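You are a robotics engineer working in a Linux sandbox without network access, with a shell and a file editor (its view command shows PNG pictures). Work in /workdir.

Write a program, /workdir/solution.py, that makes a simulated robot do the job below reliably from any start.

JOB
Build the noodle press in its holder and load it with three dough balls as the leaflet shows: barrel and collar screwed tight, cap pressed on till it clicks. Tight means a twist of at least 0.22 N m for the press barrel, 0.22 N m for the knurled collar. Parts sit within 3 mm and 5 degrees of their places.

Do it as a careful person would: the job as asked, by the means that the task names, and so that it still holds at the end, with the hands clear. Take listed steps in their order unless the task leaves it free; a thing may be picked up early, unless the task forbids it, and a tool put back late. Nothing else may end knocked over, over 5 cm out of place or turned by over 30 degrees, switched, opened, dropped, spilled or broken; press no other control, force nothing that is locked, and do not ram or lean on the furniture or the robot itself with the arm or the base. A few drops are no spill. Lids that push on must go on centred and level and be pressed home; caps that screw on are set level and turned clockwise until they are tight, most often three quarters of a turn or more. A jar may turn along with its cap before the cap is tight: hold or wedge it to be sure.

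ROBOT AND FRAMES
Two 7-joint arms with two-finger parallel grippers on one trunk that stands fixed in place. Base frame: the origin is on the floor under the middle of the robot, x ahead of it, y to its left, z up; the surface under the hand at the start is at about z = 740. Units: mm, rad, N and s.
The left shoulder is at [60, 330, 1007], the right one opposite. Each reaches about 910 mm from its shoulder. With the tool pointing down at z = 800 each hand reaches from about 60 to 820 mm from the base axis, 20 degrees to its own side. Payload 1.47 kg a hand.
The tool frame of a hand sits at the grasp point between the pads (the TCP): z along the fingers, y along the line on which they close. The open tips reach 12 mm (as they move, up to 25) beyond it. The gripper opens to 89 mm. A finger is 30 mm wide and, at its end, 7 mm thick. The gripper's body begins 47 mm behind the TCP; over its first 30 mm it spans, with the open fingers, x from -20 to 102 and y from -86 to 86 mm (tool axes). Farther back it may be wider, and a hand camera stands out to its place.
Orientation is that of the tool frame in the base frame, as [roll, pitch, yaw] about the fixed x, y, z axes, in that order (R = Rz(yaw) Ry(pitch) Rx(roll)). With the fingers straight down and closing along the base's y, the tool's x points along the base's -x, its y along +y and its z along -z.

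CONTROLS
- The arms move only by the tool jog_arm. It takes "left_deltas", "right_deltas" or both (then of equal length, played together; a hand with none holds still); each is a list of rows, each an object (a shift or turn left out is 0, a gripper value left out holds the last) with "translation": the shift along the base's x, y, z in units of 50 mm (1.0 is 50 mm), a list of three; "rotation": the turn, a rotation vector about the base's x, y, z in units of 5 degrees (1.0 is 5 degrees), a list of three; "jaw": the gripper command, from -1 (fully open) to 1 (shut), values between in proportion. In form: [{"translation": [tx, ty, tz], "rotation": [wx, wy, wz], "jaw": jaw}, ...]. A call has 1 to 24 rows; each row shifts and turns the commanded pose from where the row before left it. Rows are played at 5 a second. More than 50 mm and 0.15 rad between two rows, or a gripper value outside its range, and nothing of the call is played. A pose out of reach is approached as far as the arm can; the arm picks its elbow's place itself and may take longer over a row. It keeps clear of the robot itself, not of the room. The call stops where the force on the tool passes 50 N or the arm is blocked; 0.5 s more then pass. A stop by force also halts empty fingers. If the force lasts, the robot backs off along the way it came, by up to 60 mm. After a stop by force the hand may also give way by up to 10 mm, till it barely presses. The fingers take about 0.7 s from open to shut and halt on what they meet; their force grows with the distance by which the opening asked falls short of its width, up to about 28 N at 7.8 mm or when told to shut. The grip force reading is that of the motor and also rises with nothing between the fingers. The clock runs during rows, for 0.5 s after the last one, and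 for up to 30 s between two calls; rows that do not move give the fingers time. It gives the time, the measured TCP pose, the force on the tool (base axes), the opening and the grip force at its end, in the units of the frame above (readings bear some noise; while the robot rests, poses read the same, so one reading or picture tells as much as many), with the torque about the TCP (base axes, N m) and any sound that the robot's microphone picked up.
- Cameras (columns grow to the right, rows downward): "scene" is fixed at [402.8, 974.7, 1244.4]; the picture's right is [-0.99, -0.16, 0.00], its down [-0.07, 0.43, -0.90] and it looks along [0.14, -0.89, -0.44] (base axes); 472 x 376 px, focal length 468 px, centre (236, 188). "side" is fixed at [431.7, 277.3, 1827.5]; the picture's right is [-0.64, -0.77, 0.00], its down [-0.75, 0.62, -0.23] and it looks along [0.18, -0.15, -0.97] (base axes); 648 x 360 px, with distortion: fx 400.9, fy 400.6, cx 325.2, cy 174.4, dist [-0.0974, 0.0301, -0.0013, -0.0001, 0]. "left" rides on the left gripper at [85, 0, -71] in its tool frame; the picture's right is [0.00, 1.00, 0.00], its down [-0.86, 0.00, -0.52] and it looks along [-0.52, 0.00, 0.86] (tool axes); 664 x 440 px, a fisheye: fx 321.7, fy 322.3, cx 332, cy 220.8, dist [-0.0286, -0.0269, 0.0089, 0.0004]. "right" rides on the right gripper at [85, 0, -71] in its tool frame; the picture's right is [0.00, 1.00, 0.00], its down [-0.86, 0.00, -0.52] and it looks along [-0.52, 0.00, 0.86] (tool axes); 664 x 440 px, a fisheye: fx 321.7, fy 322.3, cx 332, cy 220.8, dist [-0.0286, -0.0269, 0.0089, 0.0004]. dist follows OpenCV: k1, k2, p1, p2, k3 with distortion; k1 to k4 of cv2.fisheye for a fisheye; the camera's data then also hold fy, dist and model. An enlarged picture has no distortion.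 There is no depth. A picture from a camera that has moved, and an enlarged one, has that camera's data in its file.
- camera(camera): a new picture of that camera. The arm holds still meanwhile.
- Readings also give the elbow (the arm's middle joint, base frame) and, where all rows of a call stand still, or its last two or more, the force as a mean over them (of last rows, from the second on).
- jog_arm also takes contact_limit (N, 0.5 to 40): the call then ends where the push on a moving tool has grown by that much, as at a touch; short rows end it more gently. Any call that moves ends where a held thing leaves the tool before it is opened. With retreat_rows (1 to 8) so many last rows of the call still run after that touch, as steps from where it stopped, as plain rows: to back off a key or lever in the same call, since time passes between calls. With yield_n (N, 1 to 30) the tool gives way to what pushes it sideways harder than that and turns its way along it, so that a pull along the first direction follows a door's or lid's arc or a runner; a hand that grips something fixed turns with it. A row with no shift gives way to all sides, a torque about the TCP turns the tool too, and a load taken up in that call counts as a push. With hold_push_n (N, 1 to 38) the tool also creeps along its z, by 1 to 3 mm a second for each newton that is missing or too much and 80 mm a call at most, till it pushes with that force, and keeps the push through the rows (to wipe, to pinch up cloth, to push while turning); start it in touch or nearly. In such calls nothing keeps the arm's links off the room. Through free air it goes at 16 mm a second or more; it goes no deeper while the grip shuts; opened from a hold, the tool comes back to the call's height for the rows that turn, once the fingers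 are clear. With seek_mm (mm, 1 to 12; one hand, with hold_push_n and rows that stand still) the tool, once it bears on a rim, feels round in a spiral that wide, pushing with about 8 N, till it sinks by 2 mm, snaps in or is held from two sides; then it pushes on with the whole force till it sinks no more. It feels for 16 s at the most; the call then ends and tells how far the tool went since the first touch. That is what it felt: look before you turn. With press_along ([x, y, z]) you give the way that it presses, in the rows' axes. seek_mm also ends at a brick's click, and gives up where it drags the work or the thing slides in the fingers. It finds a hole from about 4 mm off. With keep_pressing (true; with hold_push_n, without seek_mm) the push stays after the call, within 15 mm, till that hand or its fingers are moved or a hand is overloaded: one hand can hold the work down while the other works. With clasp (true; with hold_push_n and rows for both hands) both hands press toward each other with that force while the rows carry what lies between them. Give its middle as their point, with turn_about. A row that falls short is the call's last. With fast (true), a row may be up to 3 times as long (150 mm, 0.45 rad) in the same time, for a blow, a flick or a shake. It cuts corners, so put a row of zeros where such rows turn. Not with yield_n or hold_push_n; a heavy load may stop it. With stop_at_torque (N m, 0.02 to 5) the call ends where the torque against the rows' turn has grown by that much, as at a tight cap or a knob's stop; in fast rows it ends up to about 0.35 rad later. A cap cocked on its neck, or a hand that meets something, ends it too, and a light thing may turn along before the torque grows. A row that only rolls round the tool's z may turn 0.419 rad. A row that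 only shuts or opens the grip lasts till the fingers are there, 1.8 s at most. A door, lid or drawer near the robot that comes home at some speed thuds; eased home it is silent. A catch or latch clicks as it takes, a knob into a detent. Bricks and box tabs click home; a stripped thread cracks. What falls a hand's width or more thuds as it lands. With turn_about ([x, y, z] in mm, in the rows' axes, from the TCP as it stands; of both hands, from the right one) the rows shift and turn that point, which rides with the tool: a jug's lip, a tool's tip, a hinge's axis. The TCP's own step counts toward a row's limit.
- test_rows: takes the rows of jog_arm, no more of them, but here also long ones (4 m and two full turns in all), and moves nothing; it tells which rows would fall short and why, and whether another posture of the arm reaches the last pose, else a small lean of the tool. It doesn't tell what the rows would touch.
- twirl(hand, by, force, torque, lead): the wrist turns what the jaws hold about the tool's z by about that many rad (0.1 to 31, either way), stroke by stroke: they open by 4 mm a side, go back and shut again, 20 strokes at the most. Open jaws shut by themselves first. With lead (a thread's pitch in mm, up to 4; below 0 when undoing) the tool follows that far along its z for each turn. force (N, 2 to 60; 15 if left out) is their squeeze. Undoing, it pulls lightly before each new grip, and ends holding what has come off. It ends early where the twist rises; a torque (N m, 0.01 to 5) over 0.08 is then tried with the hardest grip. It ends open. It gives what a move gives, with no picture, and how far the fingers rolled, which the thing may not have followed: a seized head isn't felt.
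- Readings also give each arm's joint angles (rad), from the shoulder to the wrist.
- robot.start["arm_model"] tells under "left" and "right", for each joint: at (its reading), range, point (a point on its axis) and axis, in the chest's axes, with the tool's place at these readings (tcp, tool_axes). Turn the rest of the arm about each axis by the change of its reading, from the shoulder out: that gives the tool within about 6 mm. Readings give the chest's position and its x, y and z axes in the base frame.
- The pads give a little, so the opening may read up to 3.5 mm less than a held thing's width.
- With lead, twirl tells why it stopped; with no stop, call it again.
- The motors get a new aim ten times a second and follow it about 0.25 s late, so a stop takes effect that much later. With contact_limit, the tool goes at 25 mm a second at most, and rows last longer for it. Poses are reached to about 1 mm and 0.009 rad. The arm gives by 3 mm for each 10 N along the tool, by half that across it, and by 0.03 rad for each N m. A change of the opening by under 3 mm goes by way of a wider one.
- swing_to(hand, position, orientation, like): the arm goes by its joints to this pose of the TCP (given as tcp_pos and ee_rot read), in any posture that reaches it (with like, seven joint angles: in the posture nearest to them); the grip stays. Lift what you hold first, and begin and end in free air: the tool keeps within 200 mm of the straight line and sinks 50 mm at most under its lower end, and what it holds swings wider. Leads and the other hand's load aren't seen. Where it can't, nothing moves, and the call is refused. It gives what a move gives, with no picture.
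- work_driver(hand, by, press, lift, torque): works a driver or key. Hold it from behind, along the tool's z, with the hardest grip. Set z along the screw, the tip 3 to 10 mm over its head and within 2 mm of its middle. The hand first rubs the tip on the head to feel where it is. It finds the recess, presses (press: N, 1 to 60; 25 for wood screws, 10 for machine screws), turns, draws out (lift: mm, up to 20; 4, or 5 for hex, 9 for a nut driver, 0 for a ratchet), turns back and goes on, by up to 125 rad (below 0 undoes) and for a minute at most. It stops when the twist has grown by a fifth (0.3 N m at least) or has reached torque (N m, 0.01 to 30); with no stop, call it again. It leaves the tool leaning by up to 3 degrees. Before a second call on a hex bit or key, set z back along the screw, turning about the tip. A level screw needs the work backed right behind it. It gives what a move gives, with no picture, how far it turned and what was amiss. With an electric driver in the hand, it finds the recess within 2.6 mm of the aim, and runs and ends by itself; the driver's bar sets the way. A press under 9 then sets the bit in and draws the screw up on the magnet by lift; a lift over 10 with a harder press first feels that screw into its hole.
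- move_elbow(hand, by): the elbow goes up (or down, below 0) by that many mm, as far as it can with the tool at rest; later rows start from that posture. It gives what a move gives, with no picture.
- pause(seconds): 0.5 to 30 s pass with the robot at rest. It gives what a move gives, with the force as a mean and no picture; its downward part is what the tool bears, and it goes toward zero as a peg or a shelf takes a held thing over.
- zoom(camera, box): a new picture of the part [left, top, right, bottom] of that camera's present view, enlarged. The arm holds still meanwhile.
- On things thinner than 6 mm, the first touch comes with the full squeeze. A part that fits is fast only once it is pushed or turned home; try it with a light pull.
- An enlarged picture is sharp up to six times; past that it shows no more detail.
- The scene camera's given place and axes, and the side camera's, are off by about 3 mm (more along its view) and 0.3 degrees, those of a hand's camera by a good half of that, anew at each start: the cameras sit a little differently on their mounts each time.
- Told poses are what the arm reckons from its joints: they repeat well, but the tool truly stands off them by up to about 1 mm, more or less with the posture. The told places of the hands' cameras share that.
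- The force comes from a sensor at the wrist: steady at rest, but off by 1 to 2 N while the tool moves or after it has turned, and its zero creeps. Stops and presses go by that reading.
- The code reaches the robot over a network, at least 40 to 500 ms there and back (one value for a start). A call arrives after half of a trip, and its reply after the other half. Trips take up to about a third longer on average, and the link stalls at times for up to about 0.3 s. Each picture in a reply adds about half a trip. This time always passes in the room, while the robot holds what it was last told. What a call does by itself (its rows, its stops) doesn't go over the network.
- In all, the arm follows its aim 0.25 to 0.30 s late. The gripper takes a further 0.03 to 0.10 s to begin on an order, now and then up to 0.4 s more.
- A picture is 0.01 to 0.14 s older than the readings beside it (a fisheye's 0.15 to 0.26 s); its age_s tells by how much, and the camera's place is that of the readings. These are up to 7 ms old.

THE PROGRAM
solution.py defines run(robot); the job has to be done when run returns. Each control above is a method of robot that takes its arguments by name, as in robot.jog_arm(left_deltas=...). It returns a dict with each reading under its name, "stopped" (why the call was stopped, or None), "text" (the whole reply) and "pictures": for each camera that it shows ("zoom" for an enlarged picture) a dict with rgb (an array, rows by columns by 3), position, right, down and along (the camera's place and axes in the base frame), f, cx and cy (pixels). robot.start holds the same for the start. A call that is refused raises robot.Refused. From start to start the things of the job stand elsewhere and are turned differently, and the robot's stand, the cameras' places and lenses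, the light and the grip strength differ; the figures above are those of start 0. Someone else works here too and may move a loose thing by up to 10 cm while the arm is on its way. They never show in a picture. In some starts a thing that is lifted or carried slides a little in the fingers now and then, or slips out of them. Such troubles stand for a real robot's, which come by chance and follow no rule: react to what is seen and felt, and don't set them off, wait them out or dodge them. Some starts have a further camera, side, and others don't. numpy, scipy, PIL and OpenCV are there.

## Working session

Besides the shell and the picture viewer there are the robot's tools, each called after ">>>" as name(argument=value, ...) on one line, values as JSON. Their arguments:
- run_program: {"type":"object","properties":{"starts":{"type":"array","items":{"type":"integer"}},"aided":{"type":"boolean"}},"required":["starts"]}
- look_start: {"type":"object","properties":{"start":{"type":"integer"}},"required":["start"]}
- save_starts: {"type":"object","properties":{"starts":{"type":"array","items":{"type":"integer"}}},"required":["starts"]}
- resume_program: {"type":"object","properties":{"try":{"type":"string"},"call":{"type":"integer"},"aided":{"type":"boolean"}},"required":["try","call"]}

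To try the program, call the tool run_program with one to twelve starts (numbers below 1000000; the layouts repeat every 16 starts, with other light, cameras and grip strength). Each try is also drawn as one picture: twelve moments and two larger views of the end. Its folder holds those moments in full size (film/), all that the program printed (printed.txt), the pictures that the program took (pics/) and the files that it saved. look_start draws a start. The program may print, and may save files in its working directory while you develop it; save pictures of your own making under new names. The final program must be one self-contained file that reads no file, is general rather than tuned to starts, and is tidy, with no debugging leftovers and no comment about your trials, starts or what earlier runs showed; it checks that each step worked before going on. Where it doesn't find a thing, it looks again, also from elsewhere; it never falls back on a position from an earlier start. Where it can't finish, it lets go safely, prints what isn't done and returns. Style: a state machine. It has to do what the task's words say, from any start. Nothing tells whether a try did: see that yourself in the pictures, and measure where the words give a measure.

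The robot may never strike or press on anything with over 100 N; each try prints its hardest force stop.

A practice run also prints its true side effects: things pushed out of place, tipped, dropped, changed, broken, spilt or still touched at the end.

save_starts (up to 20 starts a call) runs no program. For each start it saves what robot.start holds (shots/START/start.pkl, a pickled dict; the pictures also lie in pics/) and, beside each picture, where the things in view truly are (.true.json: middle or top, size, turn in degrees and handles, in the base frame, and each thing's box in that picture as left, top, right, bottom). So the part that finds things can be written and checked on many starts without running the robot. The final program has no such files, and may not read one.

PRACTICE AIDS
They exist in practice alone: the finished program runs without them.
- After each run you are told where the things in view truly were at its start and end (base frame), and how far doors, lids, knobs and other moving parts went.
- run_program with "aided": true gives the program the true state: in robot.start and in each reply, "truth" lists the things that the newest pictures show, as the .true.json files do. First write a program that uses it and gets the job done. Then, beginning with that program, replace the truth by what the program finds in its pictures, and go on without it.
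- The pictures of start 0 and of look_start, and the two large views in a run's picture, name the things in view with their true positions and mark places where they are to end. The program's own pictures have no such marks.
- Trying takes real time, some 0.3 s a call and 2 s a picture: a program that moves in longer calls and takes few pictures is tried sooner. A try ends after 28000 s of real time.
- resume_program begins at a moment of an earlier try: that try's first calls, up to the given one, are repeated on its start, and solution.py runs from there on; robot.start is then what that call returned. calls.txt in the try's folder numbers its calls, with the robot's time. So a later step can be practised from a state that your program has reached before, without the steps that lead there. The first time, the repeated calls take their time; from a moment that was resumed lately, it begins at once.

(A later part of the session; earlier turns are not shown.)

```bash
cd /workdir/dev && cat p5_plan.py
```

```text
# ------------------------------------------------------------------------------------------- parts

@dataclass(frozen=True)
class Part:
    """A part and its place. Mouth, seat and ledge are heights above the foot of its host."""
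    name: str
    shape: Shape
    width: float                # between the fingers
    tips: float                 # how far above its foot the finger tips end
    steepest: float             # how far the hand may lean while it holds the part
    host: str                   # what it goes in or on
    mouth: float                # where its foot meets the host
    seat: float                 # where its foot ends up
    ledge: float = 0.0          # how far down the fingers can follow it
    drop: float = 0.0           # how far it may fall from the fingers into its seat
    drag: float = 0.0           # how far the next part will turn it clockwise
    thread: float = 0.0         # how much of the way it is screwed
    clicks: bool = False
    squeeze: float = OPEN       # how much narrower than the part the fingers are told to be


PARTS = [
    Part('die ring', RING, 48, 21.5, 60, 'holder', 26, 14, ledge=25, drop=5),
    Part('die', DIE, 39, 6, 30, 'die ring', 35, 28, ledge=36, drop=5.5),
    Part('seal', SEAL, 57, 0.7, 15, 'die ring', 35, 20, ledge=20, drop=5),
    Part('barrel', BARREL, 56, 68, 60, 'die ring', 35, 25, thread=9),
    Part('yoke', YOKE, 72, 1.5, 30, 'barrel', 127, 92, drag=2.5),
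    Part('collar', COLLAR, 58, 2, 45, 'barrel', 127, 110, ledge=110.5, thread=9),
    *(Part(f'dough ball {n + 1}', BALL, 28, 5, 45, 'barrel', 127, 17 + 26 * n, ledge=128, drop=125 - 26 * n, squeeze=6)
      for n in range(3)),
    Part('peg', PEG, 36, 44, 60, 'barrel', 127, 97, ledge=128, drop=8),
    Part('bar', BAR, 52, 1.5, 30, 'peg', 105, 75),
    Part('cap', CAP, 26, 3, 60, 'peg', 105, 91, ledge=92, clicks=True),
]
ABOVE_MOUTH = 12.0
LIFT = 30.0
PITCH = 3.0                     # of both threads
TIGHT = 0.35                    # N m


@dataclass
class Grasp:
    tool: Pose                  # in the frame of the part
    width: float
    cost: float
    fits_press: bool            # whether the part can go onto the press like this
    period: int                 # the turn about the part's axis after which the grasp is the same; 0 for any turn


def grasp_of(part, pitch=0.0, along=0.0, roll=0.0, beyond=8.0):
    """A grasp leaning by pitch about the closing line, with the middle of the finger tips beyond the part's axis.

    Long parts may be taken along a handle, also leaning sideways by roll.
    """
    width = 31 if along else part.width
    height = part.tips + np.abs(np.sin(np.radians([pitch, roll]))) @ (15 - beyond, width / 2 + 6)
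    orientation = turn(roll * X) @ DOWN @ turn(pitch * Y)
    tips = np.array([beyond * np.sign(-pitch), 0, tip(width)])
    cost = (abs(pitch) / 22) ** 1.5 + abs(roll) / 4 + abs(along) / 60 + (8 - beyond) / 20
    return Grasp(Pose(along * X + height * Z - orientation @ tips, orientation), width, cost,
                 not along and abs(pitch) <= (0 if part.thread else 30), 180 * (part.shape.period == 180))


def way_down(load):
    """How a held part is put on the table: upright if its head points toward the hand, else on its side."""
    hanging = DOWN @ load.R
    axis = hanging[:, 2]
    return turn(swing(axis, Z if axis[2] > 0.1 else axis * (1, 1, 0))) @ hanging


@lru_cache(maxsize=None)
def grasps(part, upside_down):
    """The grasps in which a part can also be put down again, the cheapest first."""
    by_flats = upside_down and part.shape is RING
    end = replace(part, width=56, tips=14) if by_flats else part
    pitches = spread(part.steepest, 15)
    found = [grasp_of(end, pitch) for pitch in pitches]
    if part.shape.period == 180:
        found += [grasp_of(end, *way) for way in itertools.product(pitches, (-92, 92), spread(18, 6))]
    if part.shape in (PEG, CAP):
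        found += [grasp_of(end, pitch, beyond=-2) for pitch in (-30, 30)]
    if upside_down:
        flip = upended(part.shape) * Pose(R=turn(90 * Z))
        found = [replace(grasp, tool=flip * grasp.tool, fits_press=False, period=60 * by_flats)
                 for grasp in found if grasp.tool.tilt < 151]
    elif part.shape in ONE_WAY_UP:
        found += [replace(grasp, tool=backed(grasp.tool, -7), fits_press=False)
                  for grasp in (grasp_of(end, -90), grasp_of(end, 90))]
    found = [grasp for grasp in found
             if lowest(resting(part.shape, way_down(grasp.tool.inverse())) * grasp.tool, grasp.width) > TABLE]
    return sorted(found, key=lambda grasp: grasp.cost)


def spins(period):
    return [Pose(R=turn(angle * Z)) for angle in range(0, 360, period or 15)]


def seat_of(part, bodies):
    """Where a part belongs, on its host as that stands now."""
    host = bodies[part.host].pose
    return Pose(host.outward(part.seat * Z), turn(swing(Z, host.axis)) @ bodies['holder'].pose.R)


def in_place(part, pose, bodies):
    """Whether a part that is seen in that pose sits in its seat, as far as a camera can tell."""
    off = seat_of(part, bodies).inverse() * pose
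    return norm(off.p[:2]) < 7 and -5 < off.p[2] < 6 and off.tilt < (7.5 if part.shape in (PEG, BAR, CAP) else 4.5)


def fall(part, load):
    """How far above its seat a held part is when the fingers come down to the ledge."""
    return part.ledge - part.seat - lowest(load.pose.inverse(), part.width)


def well_held(part, load):
    """Whether a part can go onto the press the way it sits in the fingers."""
    in_line = norm(load.pose.inverse().p[:2]) < 3.5 and load.pose.tilt > 177.5
    return fall(part, load) <= part.drop and (in_line or not part.thread)


# ---------------------------------------------------------------------------------------- planning

def segment_distance(points, a, b):
    share = np.clip((points - a) @ (b - a) / norm(b - a) ** 2, 0, 1)
    return norm(points - a - share[:, None] * (b - a))


def lowest(tool, opening, load=None):
    """The height of the lowest point of a hand and of the load that it holds."""
    corners = hand_corners(round(opening)).reshape(-1, 3)
    return tool.outward(np.concatenate([corners, load.hull]) if load else corners)[:, 2].min()


def backed(tool, by):
    return tool.shifted(-by * tool.axis)


def standoff(tool, opening, body):
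    """The tool drawn back from a grasp till its camera sees all of the body."""
    return backed(tool, tip(opening) + 45 - tool.inward(body.hull)[:, 2].min())


class Space:
    """The room in which one arm may move."""

    def __init__(self, arm, bodies, idle_hand=()):
        self.arm, self.bodies = arm, bodies
        self.cloud = np.concatenate([np.reshape(idle_hand, (-1, 3)), *(body.hull for body in bodies)])

    def clearance(self, tool, opening, load=None, fingers=True):
        """The gap between the arm with its load and the nearest thing; gaps over 30 count as 30."""
        local = tool.inward(self.cloud)
        boxes = hand_boxes(round(opening))[0 if fingers else 4:, :, None]
        near = local[(np.abs(local - (25, 0, -60)) < 120).all(1)]
        gaps = [norm(np.maximum(0, np.maximum(boxes[:, 0] - near, near - boxes[:, 1])))]
        joints = [backed(tool, 160).p, backed(tool, WRIST_BEHIND).p, self.arm.wrist(tool), self.arm.shoulder]
        high = self.cloud[self.cloud[:, 2] > min(joint[2] for joint in joints) - 80]
        gaps += [segment_distance(high, a, b) - 50 for a, b in itertools.pairwise(joints)]
        if load:
            gaps.append(load.distance(local, 30))
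        return min(gap.min(initial=30) for gap in gaps)

    def strain(self, *tools):
        """What it costs the arm to take these poses; infinite if it can't."""
        twist = self.arm.twist(self.arm.stance_of(tools[0]))
        steep = max(0, 150 - tools[0].tilt)
        if steep > 36 or not 20 + steep <= twist <= 315 - steep or not all(map(self.arm.reaches, tools)):
            return math.inf
        stretch = max(norm(self.arm.wrist(tool) - self.arm.shoulder) for tool in tools)
        outward = max(0, tools[0].axis[:2] @ unit((tools[0].p - self.arm.shoulder)[:2]) - 0.5)
        return max(0, stretch - ARM_LONGEST + 25) / 40 + abs(twist - 150) / 600 + 5 * outward

    def path_cost(self, stances, opening, load):
        cost = sum(norm(b[:3] - a[:3]) for a, b in itertools.pairwise(stances))
        for tool in map(pose_at, steps_along(stances, 15, 8)):
            gap = self.clearance(tool, opening, load) if self.arm.reaches(tool) else 0
            if gap < 2:
                return math.inf
            cost += 0.3 * (30 - gap) ** 2
        return cost

    def cheapest(self, paths, opening, load):
        return min(((self.path_cost(path, opening, load), path) for path in paths), key=lambda way: way[0])

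    def drawn_in(self, stance, by):
        return stance + np.pad(by * unit((self.arm.shoulder - stance[:3])[:2]), (0, 4))

    def ways_up(self, stance, height):
        """Paths that rise from a stance, perhaps first backing out and perhaps drawing the arm in."""
        out = stance - np.pad(70 * unit(pose_at(stance).axis[:2].round(1)), (0, 4))
        for first, pull in itertools.product((stance, out, self.drawn_in(stance, 70)), (0, 50, 130)):
            top = self.drawn_in(first, pull)
            top[2] = max(top[2], height)
            yield [stance, first, top]

    def route(self, start, goal, floor, opening, load=None):
        """Stances from start to goal: up till the hand and its load are above the floor, across, and down."""
        if norm(goal - start) < 70 and self.path_cost([start, goal], opening, load) < 1000:
            return [goal]
        hang = max(stance[2] - lowest(pose_at(stance), opening, load) for stance in (start, goal))
        best_cost, best = math.inf, None
        for height in floor + hang + np.arange(0, 300, 45):
            if 2 * height - start[2] - goal[2] + norm((goal - start)[:2]) > best_cost:
                break
            up_cost, up = self.cheapest(self.ways_up(start, height), opening, load)
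            down_cost, down = self.cheapest(self.ways_up(goal, height), opening, load)
            ways = ([up[-1], self.drawn_in((up[-1] + down[-1]) / 2, by), down[-1]] for by in (0, 120, 240, -120))
            cost, across = self.cheapest(ways, opening, load)
            if up_cost + cost + down_cost < best_cost:
                best_cost, best = up_cost + cost + down_cost, up + across + down[::-1]
        if best is None:
            raise Trouble(f'the {self.arm.name} arm has no free way')
        return [b for a, b in itertools.pairwise(best) if norm(b - a) > 0.01]


def closeness(gap):
    return math.inf if gap < 3 else max(0, 20 - gap) ** 2 / 80


@dataclass
class Pick:
    cost: float
    tool: Pose = None
    opening: float = OPEN


@dataclass
class Place:
    cost: float
    tool: Pose = None
    hover: Pose = None          # where the hand waits before it goes there


@dataclass
class Plan:
    cost: float
    arm: Arm = None
    grasp: Grasp = None
    pick: Pick = None
    aside: bool = False         # whether the part goes to a free spot on the table, not onto the press


def least(options, default):
    return min(options, key=lambda option: option.cost, default=default)


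@dataclass
class Planner:
    """Chooses hands, grasps and free spots among the bodies, given by name."""
    arms: list
    bodies: dict
    bare: np.ndarray            # a map over GROUND of where the table is known to be bare
    built: int
    misses: list                # tool poses at which a pick has failed

    def space(self, arm, without=None):
        return Space(arm, [body for name, body in self.bodies.items() if name != without])

    def clutter(self, points):
        """The share of the points that have something other than bare table under them."""
        return 1 - sample(self.bare, (points - GROUND[0, 0])[:, 1::-1] / CELL, cv2.BORDER_CONSTANT).mean()

    def picks(self, space, part, pose, grasp):
        body = Body(part.shape, pose)
        on_press = norm((body.middle - self.bodies['holder'].middle)[:2]) < 12
        for spin in spins(grasp.period):
            tool = pose * spin * grasp.tool
            above = standoff(tool, grasp.width, body)
            strain = space.strain(tool, above, tool.shifted(LIFT * Z))
            if strain == math.inf or lowest(tool, grasp.width) < TABLE:
                continue
            strain += sum(2 for miss in self.misses if norm(miss.p - tool.p) < 9 and abs(miss.R[:, 1] @ tool.R[:, 1]) > 0.9)
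            for slack, cost in ((16, 0), (8, 1)):
                opening = grasp.width + slack
                cost += closeness(min(space.clearance(tool, opening, fingers=not on_press),
                                      space.clearance(backed(tool, 30), opening), space.clearance(above, opening)))
                cost += self.clutter(tool.outward(hand_corners(round(opening))[4:].reshape(-1, 3)))
                if lowest(tool, grasp.width) < TABLE + 12:
                    across = np.linspace(grasp.width / 2 + 3, opening / 2 + 10, 6)
                    cost += 6 * self.clutter(tool.outward(lattice(spread(18, 3), [*across, *-across], [tip(opening)])))
                yield Pick(strain + cost, tool, opening)

    def places_on_press(self, space, part, load, width):
        """Ways to bring a load, given in the tool frame, to its seat."""
        seat = seat_of(part, self.bodies)
        for spin in spins(part.shape.period):
            tool = seat * spin * load.pose.inverse()
            entry = tool.shifted((part.mouth - part.seat + ABOVE_MOUTH) * seat.axis)
            if space.strain(entry) == math.inf:
                continue
            deepest = tool.shifted(max(0, fall(part, load)) * Z)
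            gap = min(space.clearance(entry, width, fingers=False), space.clearance(deepest, width + 14, fingers=False))
            asides = [side * (width / 2 + 35) * Y for side in (1, -1)] if part.shape.period == 180 else [-55 * X]
            for aside in asides:
                hover = entry.shifted(tool.R @ aside * (1, 1, 0) + 8 * Z)
                yield Place(space.strain(entry, hover) + closeness(min(gap, space.clearance(hover, width, load))),
                            tool, hover)

    def places_on_table(self, space, load, width, pose):
        for yaw in range(0, 360, 180 if load.shape.period == 180 else 15):
            tool = pose.turned(yaw * Z, pose.outward(load.shape.middle)) * load.pose.inverse()
            tool = tool.shifted(max(0, TABLE - lowest(tool, width)) * Z)
            hover = tool.shifted(LIFT * Z)
            strain = space.strain(tool, hover, standoff(tool, width, Body(load.shape, tool * load.pose)))
            if strain < math.inf:
                gap = min(space.clearance(tool, width + 14, load), space.clearance(hover, width, load))
                yield Place(strain + closeness(gap), tool, hover)

    def ways_to_take(self, part, pose, onto_press):
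        """For each arm, its best way to pick a part up, counting the way onto the press if so asked."""
        for arm in self.arms:
            space, best = self.space(arm, part.name), Plan(math.inf)
            for grasp in grasps(part, pose.tilt > 135):
                if grasp.cost >= best.cost or onto_press and not grasp.fits_press:
                    continue
                pick = least(self.picks(space, part, pose, grasp), Pick(math.inf))
                cost = grasp.cost + pick.cost
                if onto_press and cost < best.cost:
                    load = Body(part.shape, pick.tool.inverse() * pose)
                    cost += least(self.places_on_press(space, part, load, grasp.width), Place(math.inf)).cost
                best = least([best, Plan(cost, arm, grasp, pick, not onto_press)], best)
            yield best

    def delivery(self, part, pose):
        return least(self.ways_to_take(part, pose, True), None)

    def free_spots(self, part, orientation, here):
        """Poses on bare table, well away from everything, the nearest first."""
        cloud = self.space(None, part.name).cloud * (1, 1, 0)
        outline = resting(part.shape, orientation).outward(part.shape.hull) * (1, 1, 0)
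        outline = np.concatenate([outline / 2, outline, outline + 18 * np.sign(outline)])
        for spot in sorted(lattice(np.arange(330, 660, 40), spread(480, 40)), key=lambda spot: norm(spot - here)):
            pose = resting(part.shape, orientation, spot)
            gap = Body(part.shape, pose).distance(cloud + (TABLE + 5) * Z, 60).min()
            if gap > 50 and self.clutter(spot + outline) < 0.01:
                yield pose

    def spot_aside(self, arm, part, load, width, here):
        """Where an arm can put a part down so that it is easy to take onto the press from there."""
        space, options = self.space(arm, part.name), []
        orientation = self.bodies['holder'].pose.R if part.shape.period == 180 else way_down(load.pose)
        for pose in self.free_spots(part, orientation, here):
            places = [place for place in self.places_on_table(space, load, width, pose) if place.cost < 3]
            for place in places[::3] if pose.tilt > 45 else sorted(places, key=lambda place: place.cost)[:1]:
                onward = self.at_turn_of(part).ways_to_take(part, place.tool * load.pose, pose.tilt < 45)
                place.cost = place.cost / 2 + least(onward, None).cost
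                options.append(place)
            if least(options, Place(math.inf)).cost < 0.5 + 0.1 * len(options):
                break
        return least(options, Place(math.inf))

    def relay(self, part):
        """A plan to move a part to a better spot."""
        pose = self.bodies[part.name].pose
        for plan in sorted(self.ways_to_take(part, pose, False), key=lambda plan: plan.cost):
            if plan.cost < math.inf:
                load = Body(part.shape, plan.pick.tool.inverse() * pose)
                plan.cost += 2.5 + self.spot_aside(plan.arm, part, load, plan.grasp.width, pose.p).cost
                if plan.cost < math.inf:
                    return plan
        return Plan(math.inf)

    def at_turn_of(self, part):
        """The planner for the time when all earlier parts are on the press."""
        bodies = dict(self.bodies)
        for earlier in PARTS[self.built:PARTS.index(part)]:
            bodies[earlier.name] = Body(earlier.shape, seat_of(earlier, bodies))
        return replace(self, bodies=bodies, built=PARTS.index(part))

    def plan(self, part):
        """Straight onto the press if it is the part's turn and that is easy; else by way of a free spot."""
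        direct = self.delivery(part, self.bodies[part.name].pose) if part is PARTS[self.built] else Plan(math.inf)
        return direct if direct.cost < 3 else least([direct, self.relay(part)], None)

    def effort(self, part):
        """How hard a part is to pick up."""
        return least(self.ways_to_take(part, self.bodies[part.name].pose, False), None).cost

    def next_part(self):
        """The part whose turn it is, unless a later one is in its way or would be shut in by it."""
        part, *later = PARTS[self.built:]
        later = [other for other in later if other.name in self.bodies]
        if part.name in self.bodies and self.effort(part) > 6:
            for other in later:
                rest = {name: body for name, body in self.bodies.items() if name != other.name}
                if replace(self, bodies=rest).effort(part) < 4 and self.effort(other) < 5:
                    return other
        if part.shape is YOKE:
            for other in later:
                if self.at_turn_of(other).effort(other) > self.effort(other) + 2:
                    return other
        return part
```

```bash
cd /workdir/dev && cat p6_job.py
```

```text
# ----------------------------------------------------------------------------------- state machine

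PARKING = np.array([270.0, 450.0, 1060.0])
LOOKOUTS = np.array([(560, 180, 1040), (420, 270, 1060), (480, 0, 1060), (600, 400, 1020), (330, 100, 1040)], float)
TROUBLES_PER_PART, STEPS_PER_PART = 9, 90


class Job:
    """Each state is a method that does one step, checks it, and returns the next state."""

    def __init__(self, robot):
        self.robot = robot
        self.arms = [Arm(robot, 'left'), Arm(robot, 'right')]
        self.arm = self.arms[0]             # the arm at work; the other one is parked
        self.bodies = {}                    # all that has been found, by name
        self.ground = np.zeros((2, *GROUND.shape[:2]), np.float32)      # how often it was seen bare, and seen at all
        self.built = 0                      # how many of PARTS are in their places
        self.part, self.plan, self.place = PARTS[0], None, None
        self.load = None                    # the part in the fingers, in the tool frame
        self.snags = 0                      # how often things have gone wrong since it was picked up
        self.misses = []
        self.surveyed = False

    def run(self):
        state, steps, troubles = self.start, Counter(), Counter()
        while state:
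            steps[self.part] += 1
            if steps[self.part] > STEPS_PER_PART or troubles[self.part] > TROUBLES_PER_PART:
                state = self.give_up
            try:
                state = state()
            except (Trouble, self.robot.Refused) as trouble:
                print(f'{self.part.name}: {trouble}')
                troubles[self.part] += 1
                state = self.recover

    # ------------------------------------------------------------------------------------ moving

    @property
    def planner(self):
        bare = np.float32(self.ground[0] > 0.7 * self.ground[1])
        return Planner(self.arms, self.bodies, bare, self.built, self.misses)

    @property
    def idle_arm(self):
        return self.arms[self.arm is self.arms[0]]

    def go(self, stance):
        """Takes the working arm to a stance. A load is kept low, but above any part that hasn't been found."""
        idle = self.idle_arm.pose.outward(lattice(spread(100, 50), spread(80, 40), range(-300, 30, 40)))
        space = Space(self.arm, list(self.bodies.values()), idle)
        tops = [part.shape.height for part in PARTS[self.built:]
                if not self.load or part.name not in (*self.bodies, self.part.name)]
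        floor = TABLE + 25 + max(10 if self.load and self.load.shape.radius < 99 else 50, *tops, 0)
        self.arm.travel(space.route(self.arm.stance, stance, floor, self.arm.opening, self.load))

    def park(self):
        self.go(self.arm.upright(PARKING * (1, self.arm.side, 1)))

    def use(self, arm):
        if arm is not self.arm:
            self.park()
            self.arm = arm

    @property
    def held(self):
        return Body(self.load.shape, self.arm.pose * self.load.pose)

    def check_grip(self):
        if not -6 < self.arm.opening - self.plan.grasp.width < 6:
            raise Trouble(f'it is not properly between the fingers, which are {self.arm.opening:.0f} mm apart')

    def hover_over(self, plan, body):
        """Brings a hand to where it sees the body that it is to take."""
        if plan.cost == math.inf:
            raise Trouble('no hand can get at it')
        self.plan = plan
        self.use(plan.arm)
        self.arm.open_to(plan.pick.opening)
        self.go(self.arm.stance_of(standoff(plan.pick.tool, plan.grasp.width, body)))

    def take_hold(self):
        arm, part, tool = self.arm, self.part, self.plan.pick.tool
        self.misses.append(tool)
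        if not (arm.creep(backed(tool, 6), 4) and arm.creep(tool, 4, 2) and arm.settle(tool)):
            raise Trouble('the fingers met something on the way down')
        arm.open_to(max(0, self.plan.grasp.width - part.squeeze))
        self.check_grip()
        self.misses.pop()
        self.load, self.snags = Body(part.shape, tool.inverse() * self.bodies.pop(part.name).pose), 0

    def let_go(self):
        """Opens the fingers and draws the hand back till it sees the part."""
        arm, width = self.arm, self.plan.grasp.width
        body = self.bodies[self.part.name] = self.held
        self.load = None
        arm.open_to(width + 14 if body.pose.tilt < 45 else OPEN)
        arm.withdraw(backed(standoff(arm.pose, width, body), -40))
        self.go(arm.stance_near(arm.eased(standoff(arm.pose, width, body))))

    def lay_down(self):
        """Lowers the load onto whatever is under it."""
        self.arm.creep(self.arm.pose.shifted((TABLE - lowest(self.arm.pose, self.arm.opening, self.load)) * Z), 3, 2)
        self.let_go()

    # ----------------------------------------------------------------------------------- looking

    def others(self, name):
        """What may hide the thing of that name."""
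        held = [self.held] if self.load else []
        return held + [body for other, body in self.bodies.items() if other not in (name, 'leaflet')]

    def look(self):
        view = self.arm.look()
        if 'leaflet' in self.bodies:
            front = self.bodies['leaflet'].hull
            view.cover(front[view.pose.inward(front)[:, 2] > 0])
        return view

    def map_table(self, view):
        """Notes where a view shows bare table and where not, leaving out what known things hide."""
        for body in self.others(None):
            view.cover(body.hull[view.pose.inward(body.hull)[:, 2] > 0])
        seen = view.shows(GROUND)
        self.ground *= np.where(seen, 0.8, 1)
        self.ground += [seen & (view.from_above('table', TABLE) > 0.3), seen]

    def lookouts(self):
        """Wide views: from where the hand is, and then from one lookout after another."""
        yield self.look()
        for points in (LOOKOUTS[:2], LOOKOUTS[2:]):
            for arm in (self.arm, self.idle_arm):
                self.use(arm)
                for point in points:
                    self.go(arm.upright(point * (1, arm.side, 1), 20))
                    yield self.look()

    def examine(self, name, shape, guess):
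        """Looks closely at a thing that should lie near a guess; notes where it is, or forgets it."""
        view = self.arm.zoom(guess.outward(shape.hull), 14)
        sighting = fit_loose(view, shape, guess, 8, self.others(name))
        self.bodies.pop(name, None)
        if convincing(shape, sighting):
            self.bodies[name] = Body(shape, sighting.pose)
        return name in self.bodies

    def find(self, view, name, shape):
        """Looks for a thing in a wide view; tells whether it was found."""
        others = self.others(name)
        found = [candidate for ways in [upright_ways(shape)] + fallen_ways(shape) * self.surveyed
                 for candidate in candidates(view, shape, ways, others)]
        for score, pose in sorted(found, key=lambda candidate: -candidate[0])[:5]:
            body, loose = Body(shape, pose), [other for other in others if other.shape is not HOLDER]
            taken = clashes(shape, pose, loose) or any(norm(other.middle - body.middle) < 16 for other in others)
            near = any(norm(body.middle - arm.shoulder) < 880 for arm in self.arms)
            if score > 0.6 and near and not taken and self.examine(name, shape, pose):
                return True
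        return False

    def find_parts(self, view):
        """Looks for the loose parts that aren't known, the big ones first; gives those still missing."""
        missing = [part for part in PARTS[self.built:] if part.name not in self.bodies]
        for part in sorted(missing, key=lambda part: -part.shape.radius):
            self.find(view, part.name, part.shape)
        self.map_table(view)
        return [part for part in missing if part.name not in self.bodies]

    def sight_host(self):
        """Measures, with the camera of the working hand, where the host of the part stands."""
        name = self.part.host
        host = self.bodies[name]
        top = host.hull[host.shape.hull[:, 2] > host.shape.height - 36]
        view = self.arm.zoom(top[norm((top - host.middle)[:, :2]) < 45], 10)
        if host.shape is PEG:
            sighting = fit_freely(view, PEG, leanings(self.bodies['barrel'].pose, host.pose),
                                  lattice(spread(3, 1), spread(3, 1)), self.others(name))
        else:
            sighting = fit_level(view, host.shape, host.pose, 5, self.others(name))
        if sighting.edges < 0.45:
            raise Trouble(f'the {name} is not seen where it should be')
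        self.bodies[name] = Body(host.shape, sighting.pose)

    def sight_load(self):
        """Measures how the part sits in the fingers; tells whether it still sits much as it did."""
        tool, shape, others = self.arm.pose, self.load.shape, list(self.bodies.values())
        pose = tool * self.load.pose
        near = self.load.hull[norm(self.load.hull[:, :2]) < 90]
        view = self.arm.zoom(tool.outward(near[near[:, 2] > -10]), 12)
        firm = refine(view, shape, pose, (3, 3, 2, 1, 1, 3 if shape.period else 0.01), others, pose.R)
        poses = [pose.turned(pitch * tool.R[:, 1], tool.outward(15 * Z)) for pitch in sorted(spread(24, 3), key=abs)]
        slid = fit_freely(view, shape, poses, lattice(spread(10, 1), [0], spread(14, 2)) @ tool.R.T, others)
        sighting = slid if slid.edges > firm.edges + 0.05 else firm
        sunk = (pose.p - sighting.pose.p) @ pose.axis
        before = self.load.hull
        if sighting.edges > 0.5:
            self.load = Body(shape, tool.inverse() * sighting.pose.shifted(sunk * pose.axis * (abs(sunk) < 3)))
        return norm(self.load.hull - before).max() < 7

    def sight_seated(self):
        """Measures where the part sits on the press; None if it isn't seen there."""
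        part, seat = self.part, seat_of(self.part, self.bodies)
        poses = yawed(part.shape, seat, 30 if part.shape is DIE else 12)
        if part.shape is PEG:
            poses = leanings(self.bodies['barrel'].pose, seat)
        view = self.arm.zoom(seat.outward(part.shape.hull), 12)
        sighting = fit_freely(view, part.shape, poses, lattice(spread(5, 1), spread(5, 1)), self.others(part.name))
        return sighting.pose if sighting.edges > 0.55 else None

    def sight_ball(self):
        """The same for a ball, by looking straight down into the barrel."""
        arm, barrel = self.arm, self.bodies['barrel']
        stance = arm.upright(barrel.pose.outward((BARREL.height + 135) * Z), 170)
        stance[:3] -= pose_at(stance).R @ arm.lens.pose.p
        self.go(stance)
        view = arm.zoom(barrel.pose.outward([BARREL.height * Z]), 30)
        barrel = Body(BARREL, fit_level(view, BARREL, barrel.pose, 4, []).pose)
        heights = [part.seat for part in PARTS[:self.built + 1] if part.shape is BALL]
        below, this = [0.7, *(ball_outline(view, barrel, height) for height in heights)][-2:]
        return seat_of(self.part, self.bodies) if this > max(0.4, below - 0.15) else None

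    # ------------------------------------------------------------------------------------ states

    def start(self):
        for self.arm in sorted(self.arms, key=lambda arm: -arm.side * arm.pose.p[1]):
            self.go(self.arm.upright(LOOKOUTS[1] * (1, self.arm.side, 1), 20))
            self.arm.wood = self.arm.look().table_colour()
        views = [arm.look() for arm in self.arms]
        self.use(self.idle_arm)
        if not any(self.find(view, 'holder', HOLDER) for view in self.lookouts()):
            raise Trouble('the holder is not to be seen')
        holder = self.bodies['holder']
        holder.pose = Pose((*holder.pose.p[:2], TABLE), levelled(holder.pose.R))
        leaflet = fit_leaflet(views, holder.pose)
        if leaflet:
            self.bodies['leaflet'] = Body(LEAFLET, leaflet.shifted(-6 * X))
        return self.calibrate

    def calibrate(self):
        """Finds out how each camera sits on its mount, by looking at the holder with the wrist turned four ways."""
        for arm in (self.arm, self.idle_arm):
            self.use(arm)
            holder = self.bodies['holder']
            outward = unit(np.cross(holder.middle - arm.shoulder, Z))
            for lean in range(0, 50, 5):
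                tools = [pose_at(arm.upright(holder.middle + 175 * Z, twist)).turned(lean * outward, holder.middle)
                         for twist in (295, 205, 115, 25)]
                if all(map(arm.reaches, tools)):
                    break
            equations, seen = [], []
            for tool in tools:
                self.go(arm.stance_of(tool))
                sighting = fit_level(arm.zoom(holder.hull, 8), HOLDER, holder.pose, 9, self.others('holder'), rise=9)
                if sighting.edges > 0.4:
                    equations.append(np.hstack([-tool.R, np.eye(3, 2)]))
                    seen.append(sighting.pose.p - TABLE * Z)
            if len(seen) < 3:
                raise Trouble('the holder is not seen well enough')
            solution = np.linalg.lstsq(np.vstack(equations), np.concatenate(seen), rcond=None)[0]
            arm.lens_error += solution[:3]
            holder.pose.p[:2] = solution[3:]
        return self.survey

    def survey(self):
        for count, view in enumerate(self.lookouts()):
            if not self.find_parts(view) and count >= 4:
                break
        self.surveyed = True
        return self.choose

    def choose(self):
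        if self.built == len(PARTS):
            return self.finish
        self.part = self.planner.next_part()
        return self.approach if self.part.name in self.bodies else self.search

    def search(self):
        """Looks for the part where it was last, then all over the table, and then in its place on the press."""
        part, last = self.part, self.bodies.pop(self.part.name, None)
        due = part is PARTS[self.built]
        if last and self.examine(part.name, part.shape, last.pose):
            return self.accept if due and in_place(part, self.bodies[part.name].pose, self.bodies) else self.choose
        if any(part not in self.find_parts(view) for view in self.lookouts()):
            return self.choose
        return self.inspect if due else self.choose

    def approach(self):
        """Goes to just above the part and makes sure that it still lies there."""
        part, body = self.part, self.bodies[self.part.name]
        self.hover_over(self.planner.plan(part), body)
        if not self.examine(part.name, part.shape, body.pose):
            return self.search
        now = self.bodies[part.name]
        if norm(now.hull - body.hull).max() > 6:
            return self.approach
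        self.plan.pick.tool = now.pose * body.pose.inverse() * self.plan.pick.tool
        return self.pick

    def pick(self):
        self.take_hold()
        self.arm.withdraw(self.arm.pose.shifted(LIFT * Z))
        self.check_grip()
        return self.set_aside if self.plan.aside else self.carry

    def set_aside(self):
        """Stands the part on a free spot of the table."""
        arm, self.plan.aside = self.arm, True
        place = self.planner.spot_aside(arm, self.part, self.load, self.plan.grasp.width, self.held.middle)
        if place.cost == math.inf:
            raise Trouble('there is no free spot for it')
        self.go(arm.stance_of(place.hover))
        self.check_grip()
        if self.part.shape in ONE_WAY_UP and not self.sight_load():
            return self.set_aside
        if arm.creep(place.tool.shifted(10 * Z), 4):
            arm.creep(place.tool.shifted(-10 * Z), 3, 1.5)
        self.let_go()
        if not self.examine(self.part.name, self.part.shape, self.bodies[self.part.name].pose):
            raise Trouble('it is not where it was put down')
        return self.choose

    def carry(self):
        """Brings the part next to the press, and measures both from there."""
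        planner, load = self.planner, self.load
        places = planner.places_on_press(planner.space(self.arm), self.part, load, self.plan.grasp.width)
        self.place = least(places, Place(math.inf))
        if self.place.cost == math.inf or not well_held(self.part, load):
            return self.set_aside
        self.go(self.arm.stance_of(self.place.hover))
        self.check_grip()
        if not self.sight_load() or not well_held(self.part, self.load):
            return self.carry
        self.sight_host()
        return self.insert

    def insert(self):
        """Lowers the part along its host's axis till it bears, feeling for the opening if it catches."""
        arm, part = self.arm, self.part
        seat = seat_of(part, self.bodies)
        spin = (seat.inverse() * self.held.pose).yaw
        spin -= wrap(spin - part.drag, part.shape.period) if part.shape.period else 0
        seated = seat * Pose(R=turn(spin * Z)) * self.load.pose.inverse()
        end = max(fall(part, self.load), part.thread)

        def at(height):
            return seated.shifted(height * seat.axis)

        def short():
            return (arm.pose.p - seated.p) @ seat.axis - end

        mouth, falls = max(part.mouth - part.seat, end), end > part.thread + 1
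        if not (arm.creep(at(mouth + ABOVE_MOUTH)) and arm.settle(at(mouth + 4))):
            raise Trouble('it touched something above the press')
        arm.heard = ''
        for _ in range(3):
            arm.creep(at(end if falls else end - 4), 4, 1.5)
            self.check_grip()
            if short() < (1.5 if falls else np.clip((mouth - end) / 2, 3, 6)):
                return self.screw if part.thread else self.press if part.clicks else self.release
            if not self.sight_load():
                raise Trouble('it has slid in the fingers')
            arm.jog([{}] * 3, hold_push_n=6, seek_mm=3, press_along=list(-seat.axis))
            offset = arm.pose.p - seated.p
            seated = seated.shifted(offset - offset @ seat.axis * seat.axis)
        raise Trouble(f'it stuck {short():.0f} mm above its place')

    def screw(self):
        """Turns the part down its thread till it is tight. If it jams on the way, it is taken off again."""
        arm, part = self.arm, self.part
        arm.jog([{}] * 4, hold_push_n=8)
        start, stop = arm.pose.p[2], None
        while not stop and start - arm.pose.p[2] < part.thread + 3:
            stop = arm.call('twirl', hand=arm.name, by=2 * math.pi, force=25, torque=TIGHT, lead=PITCH)['stopped']
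        if start - arm.pose.p[2] < part.thread - 4:
            arm.call('twirl', hand=arm.name, by=-6 * math.pi, force=40, lead=-PITCH)
            arm.open_to(0)
            raise Trouble('it jammed in its thread')
        if 'torque asked for' not in str(stop):
            self.load = Body(part.shape, arm.pose.inverse() * seat_of(part, self.bodies).shifted(part.thread * Z))
            self.let_go()
            raise Trouble('it did not get tight')
        return self.release

    def press(self):
        along = list(-seat_of(self.part, self.bodies).axis)
        for force in (12, 15, 20):
            self.arm.jog([{}] * 8, hold_push_n=force, press_along=along)
            if self.arm.heard:
                return self.release
        raise Trouble('it did not click')

    def release(self):
        self.let_go()
        return self.check

    def inspect(self):
        """Goes to where the part's seat can be seen."""
        arm, body = self.arm, Body(self.part.shape, seat_of(self.part, self.bodies))
        arm.open_to(OPEN)
        self.go(arm.stance_of(arm.eased(standoff(pose_at(arm.upright(body.middle, 130)), OPEN, body))))
        return self.check

    def check(self):
        """Makes sure by eye that the part sits in its place."""
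        pose = self.sight_ball() if self.part.shape is BALL else self.sight_seated()
        if not pose or not in_place(self.part, pose, self.bodies):
            raise Trouble('it is not seen in its place')
        return self.accept

    def accept(self):
        part = self.part
        self.bodies[part.name] = Body(part.shape, seat_of(part, self.bodies))
        self.built += 1
        return self.square if part.shape in (COLLAR, CAP) else self.choose

    def square(self):
        """Turns a cross piece back if the part that went on over it has dragged it askew."""
        part = self.part = PARTS[self.built - 2]
        for _ in range(2):
            pose = self.sight_seated()
            skew = wrap(pose.yaw - self.bodies['holder'].pose.yaw, 180) if pose else 0
            if abs(skew) < 2.5:
                break
            pose = seat_of(part, self.bodies) * Pose(R=turn(skew * Z))
            self.hover_over(self.planner.delivery(part, pose), self.bodies[PARTS[self.built - 1].name])
            arm = self.arm
            above = arm.pose
            if arm.creep(self.plan.pick.tool, 3, 2):
                arm.open_to(part.width - 4)
                arm.jog([{'rotation': list(-skew * pose.axis / 5 / 12)}] * 12, stop_at_torque=0.1)
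                arm.open_to(self.plan.pick.opening)
            arm.withdraw(above)
        return self.choose

    def recover(self):
        """Gets the hand free, so that the step can be tried anew."""
        arm, part = self.arm, self.part
        if not self.surveyed:
            return self.start
        over_press = norm((arm.pose.p - self.bodies['holder'].middle)[:2]) < 45
        if self.load and arm.opening > self.plan.grasp.width - 5:
            self.snags += 1
            clear = self.bodies[part.host].pose.p[2] + part.mouth if over_press else TABLE
            arm.withdraw(arm.pose.shifted(max(0, clear + 20 - self.held.hull[:, 2].min()) * Z))
            return self.set_aside if self.plan.aside or self.snags > 1 else self.carry
        lost, self.load = self.load, None
        if self.plan and lowest(arm.pose, arm.opening) < TABLE + (260 if over_press else 110):
            arm.open_to(max(arm.opening + 4, self.plan.pick.opening))
            arm.withdraw(backed(arm.pose, 60))
        if lost and over_press and part.drop and not self.plan.aside:
            return self.inspect
        return self.choose if PARTS.index(part) < self.built else self.search

    def finish(self):
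        self.park()
        print('The press is built and loaded.')

    def give_up(self):
        """Puts down what the hand holds, gets it clear and tells what is left."""
        for step in (self.recover, self.set_aside, self.lay_down, self.park):
            with suppress(Trouble, self.robot.Refused):
                if self.load or step in (self.recover, self.park):
                    step()
        print('Not done:', ', '.join(part.name for part in PARTS[self.built:]) or 'getting the hands clear')


def leanings(barrel, peg):
    """The ways in which the peg may lean in the barrel."""
    pivot = barrel.outward(112 * Z)
    upright = Pose((*pivot[:2], peg.p[2]))
    return [upright] + [upright.turned(turn(yaw * Z) @ X * 3, pivot) for yaw in range(0, 360, 45)]


def run(robot):
    Job(robot).run()
```

```bash
cd /workdir/dev && cat dbg.py build.sh resume.sh show.sh ed.py lib.py; ls ../runs | tail -20
```

```text
# ---- dev only
import pickle, time, traceback, os
np.set_printoptions(precision=1,suppress=True,linewidth=200,floatmode='fixed')
_out=open('out.txt','w'); _ims=[]; _J=[None]; _depth=[0]; _calls=[0]
def P(*a): print(*a,file=_out,flush=True)
_NAME={id(v):k for k,v in list(globals().items()) if isinstance(v,Shape)}
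_TN={'RING':'six-sided die ring','DIE':'seven-hole die','SEAL':'rubber seal','YOKE':'dark handle yoke','BALL':'stiff dough ball','PEG':'plunger peg','BAR':'pale plunger bar','BARREL':'press barrel','COLLAR':'knurled collar','CAP':'plunger cap'}
_truth=[[]]
def _overlay(view,body,others,text,size=300):
    uv=view.project(body.pose.outward(visible_edges(view,body,others)[0])); im=np.ascontiguousarray(view.rgb)
    if len(uv)>3: c=(uv.min(0)+uv.max(0))/2; h=(uv.max(0)-uv.min(0)).max()/2*1.3+4
    else: c=view.size/2; h=view.size[0]/2
    k=size/(2*h); o=c-h
    im=cv2.warpAffine(im,np.array([[k,0,-k*o[0]],[0,k,-k*o[1]]]),(size,size))
    for u in uv[::2]: cv2.circle(im,tuple(np.round((u-o)*k*16).astype(int).tolist()),10,(0,255,255),-1,cv2.LINE_AA,4)
    cv2.putText(im,text,(3,13),0,0.42,(0,0,0),3); cv2.putText(im,text,(3,13),0,0.42,(255,255,0),1)
    return im
def _flat(x):
    if isinstance(x,Pose): return ('Pose',x.p,x.R)
    if isinstance(x,Body): return ('Body',_NAME[id(x.shape)],x.pose.p,x.pose.R)
    return [_flat(y) for y in x] if isinstance(x,(list,tuple)) else x
def _wrap(name):
    f=globals()[name]
    def g(view,shape,*a,**k):
        _depth[0]+=1
        try: s=f(view,shape,*a,**k)
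        finally: _depth[0]-=1
        if not _depth[0]:
            b=Body(shape,s.pose); n=_NAME[id(shape)]
            ts=[t for t in _truth[0] if t['name']==_TN.get(n)]; tt=''
            if ts:
                t=min(ts,key=lambda t:norm(t['centre']-b.middle)); tt=f"err {b.middle-t['centre']} true tilt {t['tilt']} yaw {t['yaw']}"
            P(f'     #{len(_ims)} {name} {n} {b.middle} tilt {s.pose.tilt:.1f} yaw {s.pose.yaw:.1f} e {s.edges:.2f} c {s.colour:.2f}',tt)
            pickle.dump((name,n,cv2.imencode('.jpg',view.rgb,[1,97,cv2.IMWRITE_JPEG_SAMPLING_FACTOR,cv2.IMWRITE_JPEG_SAMPLING_FACTOR_444])[1],cv2.imencode('.png',view.uncovered)[1],_flat([view.pose,view.focal,view.centre,view.fisheye,view.wood]),_flat(a),k,_flat(s.pose),ts),open('f%03d.pkl'%len(_ims),'wb'))
            _ims.append(1); cv2.imwrite('f%03d.jpg'%(len(_ims)-1),_overlay(view,b,a[2] if len(a)>2 else (),f'{len(_ims)-1} {name} {n} {s.edges:.2f}')[...,::-1])
        return s
    globals()[name]=g
for _n in ('fit_loose','fit_level','fit_freely','refine'): _wrap(_n)
class _Robot:
    def __init__(s,r): s.r=r; s.start=r.start; s.Refused=r.Refused; s.t=0
    def __getattr__(s,n):
        def f(**k):
            _calls[0]+=1; r=getattr(s.r,n)(**k)
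            if n in('camera','zoom'): _truth[0]=r.get('truth') or []
            if 't' in r and n not in('camera','zoom','test_rows'):
                s.t=r['t']; h=k.get('hand') or ('left' if 'left_deltas' in k else 'right')
                o={a:b for a,b in k.items() if 'deltas' not in a and a not in('hand','press_along')}
                ex=[l[:170] for l in r['text'].split('\n') if not l.startswith(('left_','right_','chest','t:')) and 'allow a turn' not in l]
                ex=['touch' if 'changed by as much' in l else l for l in ex]
                if ex or set(o)-{'contact_limit'}: P('    ',_calls[0],n,o,r[h+'_tcp_pos'],'F',r[h+'_contact_force'],'w',r[h+'_opening'],*ex)
            return r
        return f
def _state(name):
    f=getattr(Job,name)
    def g(self):
        P(f'[{_calls[0]} t={self.robot.t:.0f} cpu={time.process_time():.0f}] {name} {self.part.name}')
        if name=='choose' or name=='recover':
            pickle.dump(dict(bodies={k:(_NAME[id(b.shape)],b.pose.p,b.pose.R) for k,b in self.bodies.items()},bare=np.packbits(self.planner.bare>.5),built=self.built,part=PARTS.index(self.part),arm=self.arm.name,arms=[(a.wood,a.lens_error) for a in self.arms],state=name),open(f's{_calls[0]}.pkl','wb'))
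        try: return f(self)
        except Trouble as e: P('  TROUBLE',e); raise
        finally:
            p=self.plan
            if name=='approach' and p and p.arm: P(f'     plan {p.arm.name} cost {p.cost:.1f} grasp {p.grasp.cost:.1f} lean {180-p.grasp.tool.tilt:.0f} twist {p.arm.twist(p.arm.stance_of(p.pick.tool)):.0f} open {p.pick.opening}','aside' if p.aside else '')
            if name=='calibrate': P('     lens',[a.lens_error for a in self.arms])
            if name=='carry' and self.load: P('     load',self.load.pose.p,'w',self.arm.opening,'twist %.0f'%self.arm.twist(self.arm.stance))
    setattr(Job,name,g)
_states=list(Job.__dict__); _states=[n for n in _states[_states.index('start'):] if not n.startswith('_')]
for _n in _states: _state(_n)
def run(robot):
    r=_Robot(robot)
    if robot.start.get('t',1)>0: r.start=robot.pause(seconds=0.5)
    j=Job(r)
    if robot.start.get('t',1)>0:
        s=pickle.loads(_RESUME)
        j.bodies={k:Body(globals()[n],Pose(p,R)) for k,(n,p,R) in s['bodies'].items()}; j.ground[1]=2; j.ground[0]=2*np.unpackbits(s['bare'])[:j.ground[0].size].reshape(j.ground[0].shape)
        j.built=s['built']; j.surveyed=True; j.part=PARTS[s['part']]; j.arm=j.arms[s['arm']=='right']
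        for a,(w,e) in zip(j.arms,s['arms']): a.wood,a.lens_error=w,e
        j.start=getattr(j,s['state'])
    try: j.run()
    except Exception: P(traceback.format_exc()); print(traceback.format_exc()[-600:])
#!/bin/sh
cd /workdir/dev; cat p[0-9]_*.py "$@" > ../solution.py; python3 -m py_compile ../solution.py; rm -rf ../__pycache__
#!/bin/sh
# resume.sh RUN CALL
cd /workdir/dev; ./build.sh dbg.py $3; python3 -c "print('_RESUME=',repr(open('/workdir/runs/$1/s$2.pkl','rb').read()))" >> ../solution.py
#!/bin/sh
sed -n "/${2:-choose}/,\$p" /workdir/runs/$1/out.txt | grep -v '\] \(choose\|release\|check\|pick\|carry\)' | sed 's/^ *//;s/jog_arm //;s/contact_limit/cl/;s/true tilt/tt/;s/fit_//' | sed 's/; the commanded pose is now the measured one//;s/ tool went since the first touch//;s/it sank and bears again.*/sank/' | cut -c1-${3:-170}
def rep(f,*pairs):
    s=open('/workdir/dev/'+f).read()
    for a,b in zip(pairs[::2],pairs[1::2]):
        assert s.count(a)==1,(s.count(a),a)
        s=s.replace(a,b)
    open('/workdir/dev/'+f,'w').write(s)
def between(f,a,b,new):
    s=open('/workdir/dev/'+f).read(); i=s.index(a); j=s.index(b,i+1) if b else len(s)
    open('/workdir/dev/'+f,'w').write(s[:i]+new+s[j:])
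import glob,pickle,json,os,time
for f in sorted(glob.glob('/workdir/dev/p[0-9]_*.py')): exec(compile(open(f).read(),f,'exec'))
np.set_printoptions(precision=2,suppress=True,linewidth=200)
def overlay(view,bodies,others=(),crop=None,size=None,text=None):
    im=np.ascontiguousarray(view.rgb).copy(); k=1; o=np.zeros(2)
    uvs=[view.project(b.pose.outward(visible_edges(view,b,others)[0])) for b in bodies]
    if crop and sum(map(len,uvs)):
        a=np.concatenate(uvs); c=(a.min(0)+a.max(0))/2; h=(a.max(0)-a.min(0)).max()/2*crop+4
        k=size/(2*h); o=c-h
        im=cv2.warpAffine(im,np.array([[k,0,-k*o[0]],[0,k,-k*o[1]]]),(size,size),flags=cv2.INTER_CUBIC)
    elif size:
        k=size/im.shape[1]; im=cv2.warpAffine(im,np.array([[k,0,0],[0,k,0.]]),(size,size),flags=cv2.INTER_AREA)
    for uv in uvs:
        for u in uv: cv2.circle(im,tuple(np.round((u-o)*k*16).astype(int).tolist()),16,(0,255,255),-1,cv2.LINE_AA,4)
    if text:
        for i,t in enumerate(text.split('\n')):
            cv2.putText(im,t,(3,13+14*i),0,0.42,(0,0,0),3); cv2.putText(im,t,(3,13+14*i),0,0.42,(255,255,0),1)
    return im
def sheet(ims,cols,name='/workdir/pics/m1.png'):
    ims=list(ims)
    while len(ims)%cols: ims.append(ims[0]*0)
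    cv2.imwrite(name,np.vstack([np.hstack(ims[i:i+cols]) for i in range(0,len(ims),cols)])[...,::-1])
SH={'six-sided die ring':RING,'seven-hole die':DIE,'rubber seal':SEAL,'dark handle yoke':YOKE,'stiff dough ball':BALL,'plunger peg':PEG,'pale plunger bar':BAR,'press barrel':BARREL,'knurled collar':COLLAR,'plunger cap':CAP}
def tbody(t): return Body(SH[t['name']],Pose((*t['centre'][:2],t['foot_top_z'][0] if not t['tilt'] else t['centre'][2]-SH[t['name']].height/2),turn(t['yaw']*Z)))
def fake(name,reading,wood=None):
    a=Arm.__new__(Arm); a.name=name; a.reading=reading; a.wood=wood; a.lens_error=np.zeros(3); a.side=1 if name=='left' else -1; a.shoulder=np.array([60,330*a.side,1007.]); return a
def load14(d):
    log,T=pickle.load(open(d+'/log.pkl','rb')); wood={}; W=[];Zs=[]
    for k,h,i,r,p,t in log:
        if k=='wide' and i==1: wood[h]=fake(h,r).view_of(p).table_colour()
    for k,h,i,r,p,t in log: (W if k=='wide' else Zs).append((fake(h,r,wood[h]).view_of(p),t))
    return W,Zs,[t for t in T if t['name'] in SH]
D14=sorted(glob.glob('/workdir/runs/014_*'),key=lambda s:int(s.split('start')[1]))
def unflat(x):
    if isinstance(x,(list,tuple)) and len(x) and isinstance(x[0],str):
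        return Pose(*x[1:]) if x[0]=='Pose' else Body(globals()[x[1]],Pose(*x[2:]))
    return [unflat(y) for y in x] if isinstance(x,(list,tuple)) else x
def loadf(run,i):
    name,n,jpg,png,v,a,k,p,ts=pickle.load(open('/workdir/runs/%s/f%03d.pkl'%(run,i),'rb'))
    w=View.__new__(View); w.rgb=cv2.imdecode(jpg,1); w.size=np.array(w.rgb.shape[1::-1]); w.uncovered=cv2.imdecode(png,0); w.pose,w.focal,w.centre,w.fisheye,w.wood=unflat(v); w.likeness={}; w.levels={}
    from types import SimpleNamespace as S
    return S(name=name,n=n,shape=globals()[n],view=w,a=unflat(a),k=k,pose=unflat(p),ts=ts)
014_start6
014_start7
014_start8
014_start9
015_start1
016_start1
017_start1
018_start1
019_start0
019_start2
019_start3
019_start9
020_start3
021_start0
021_start4
021_start5
021_start6
022_start5
022_start6
022_start7
```

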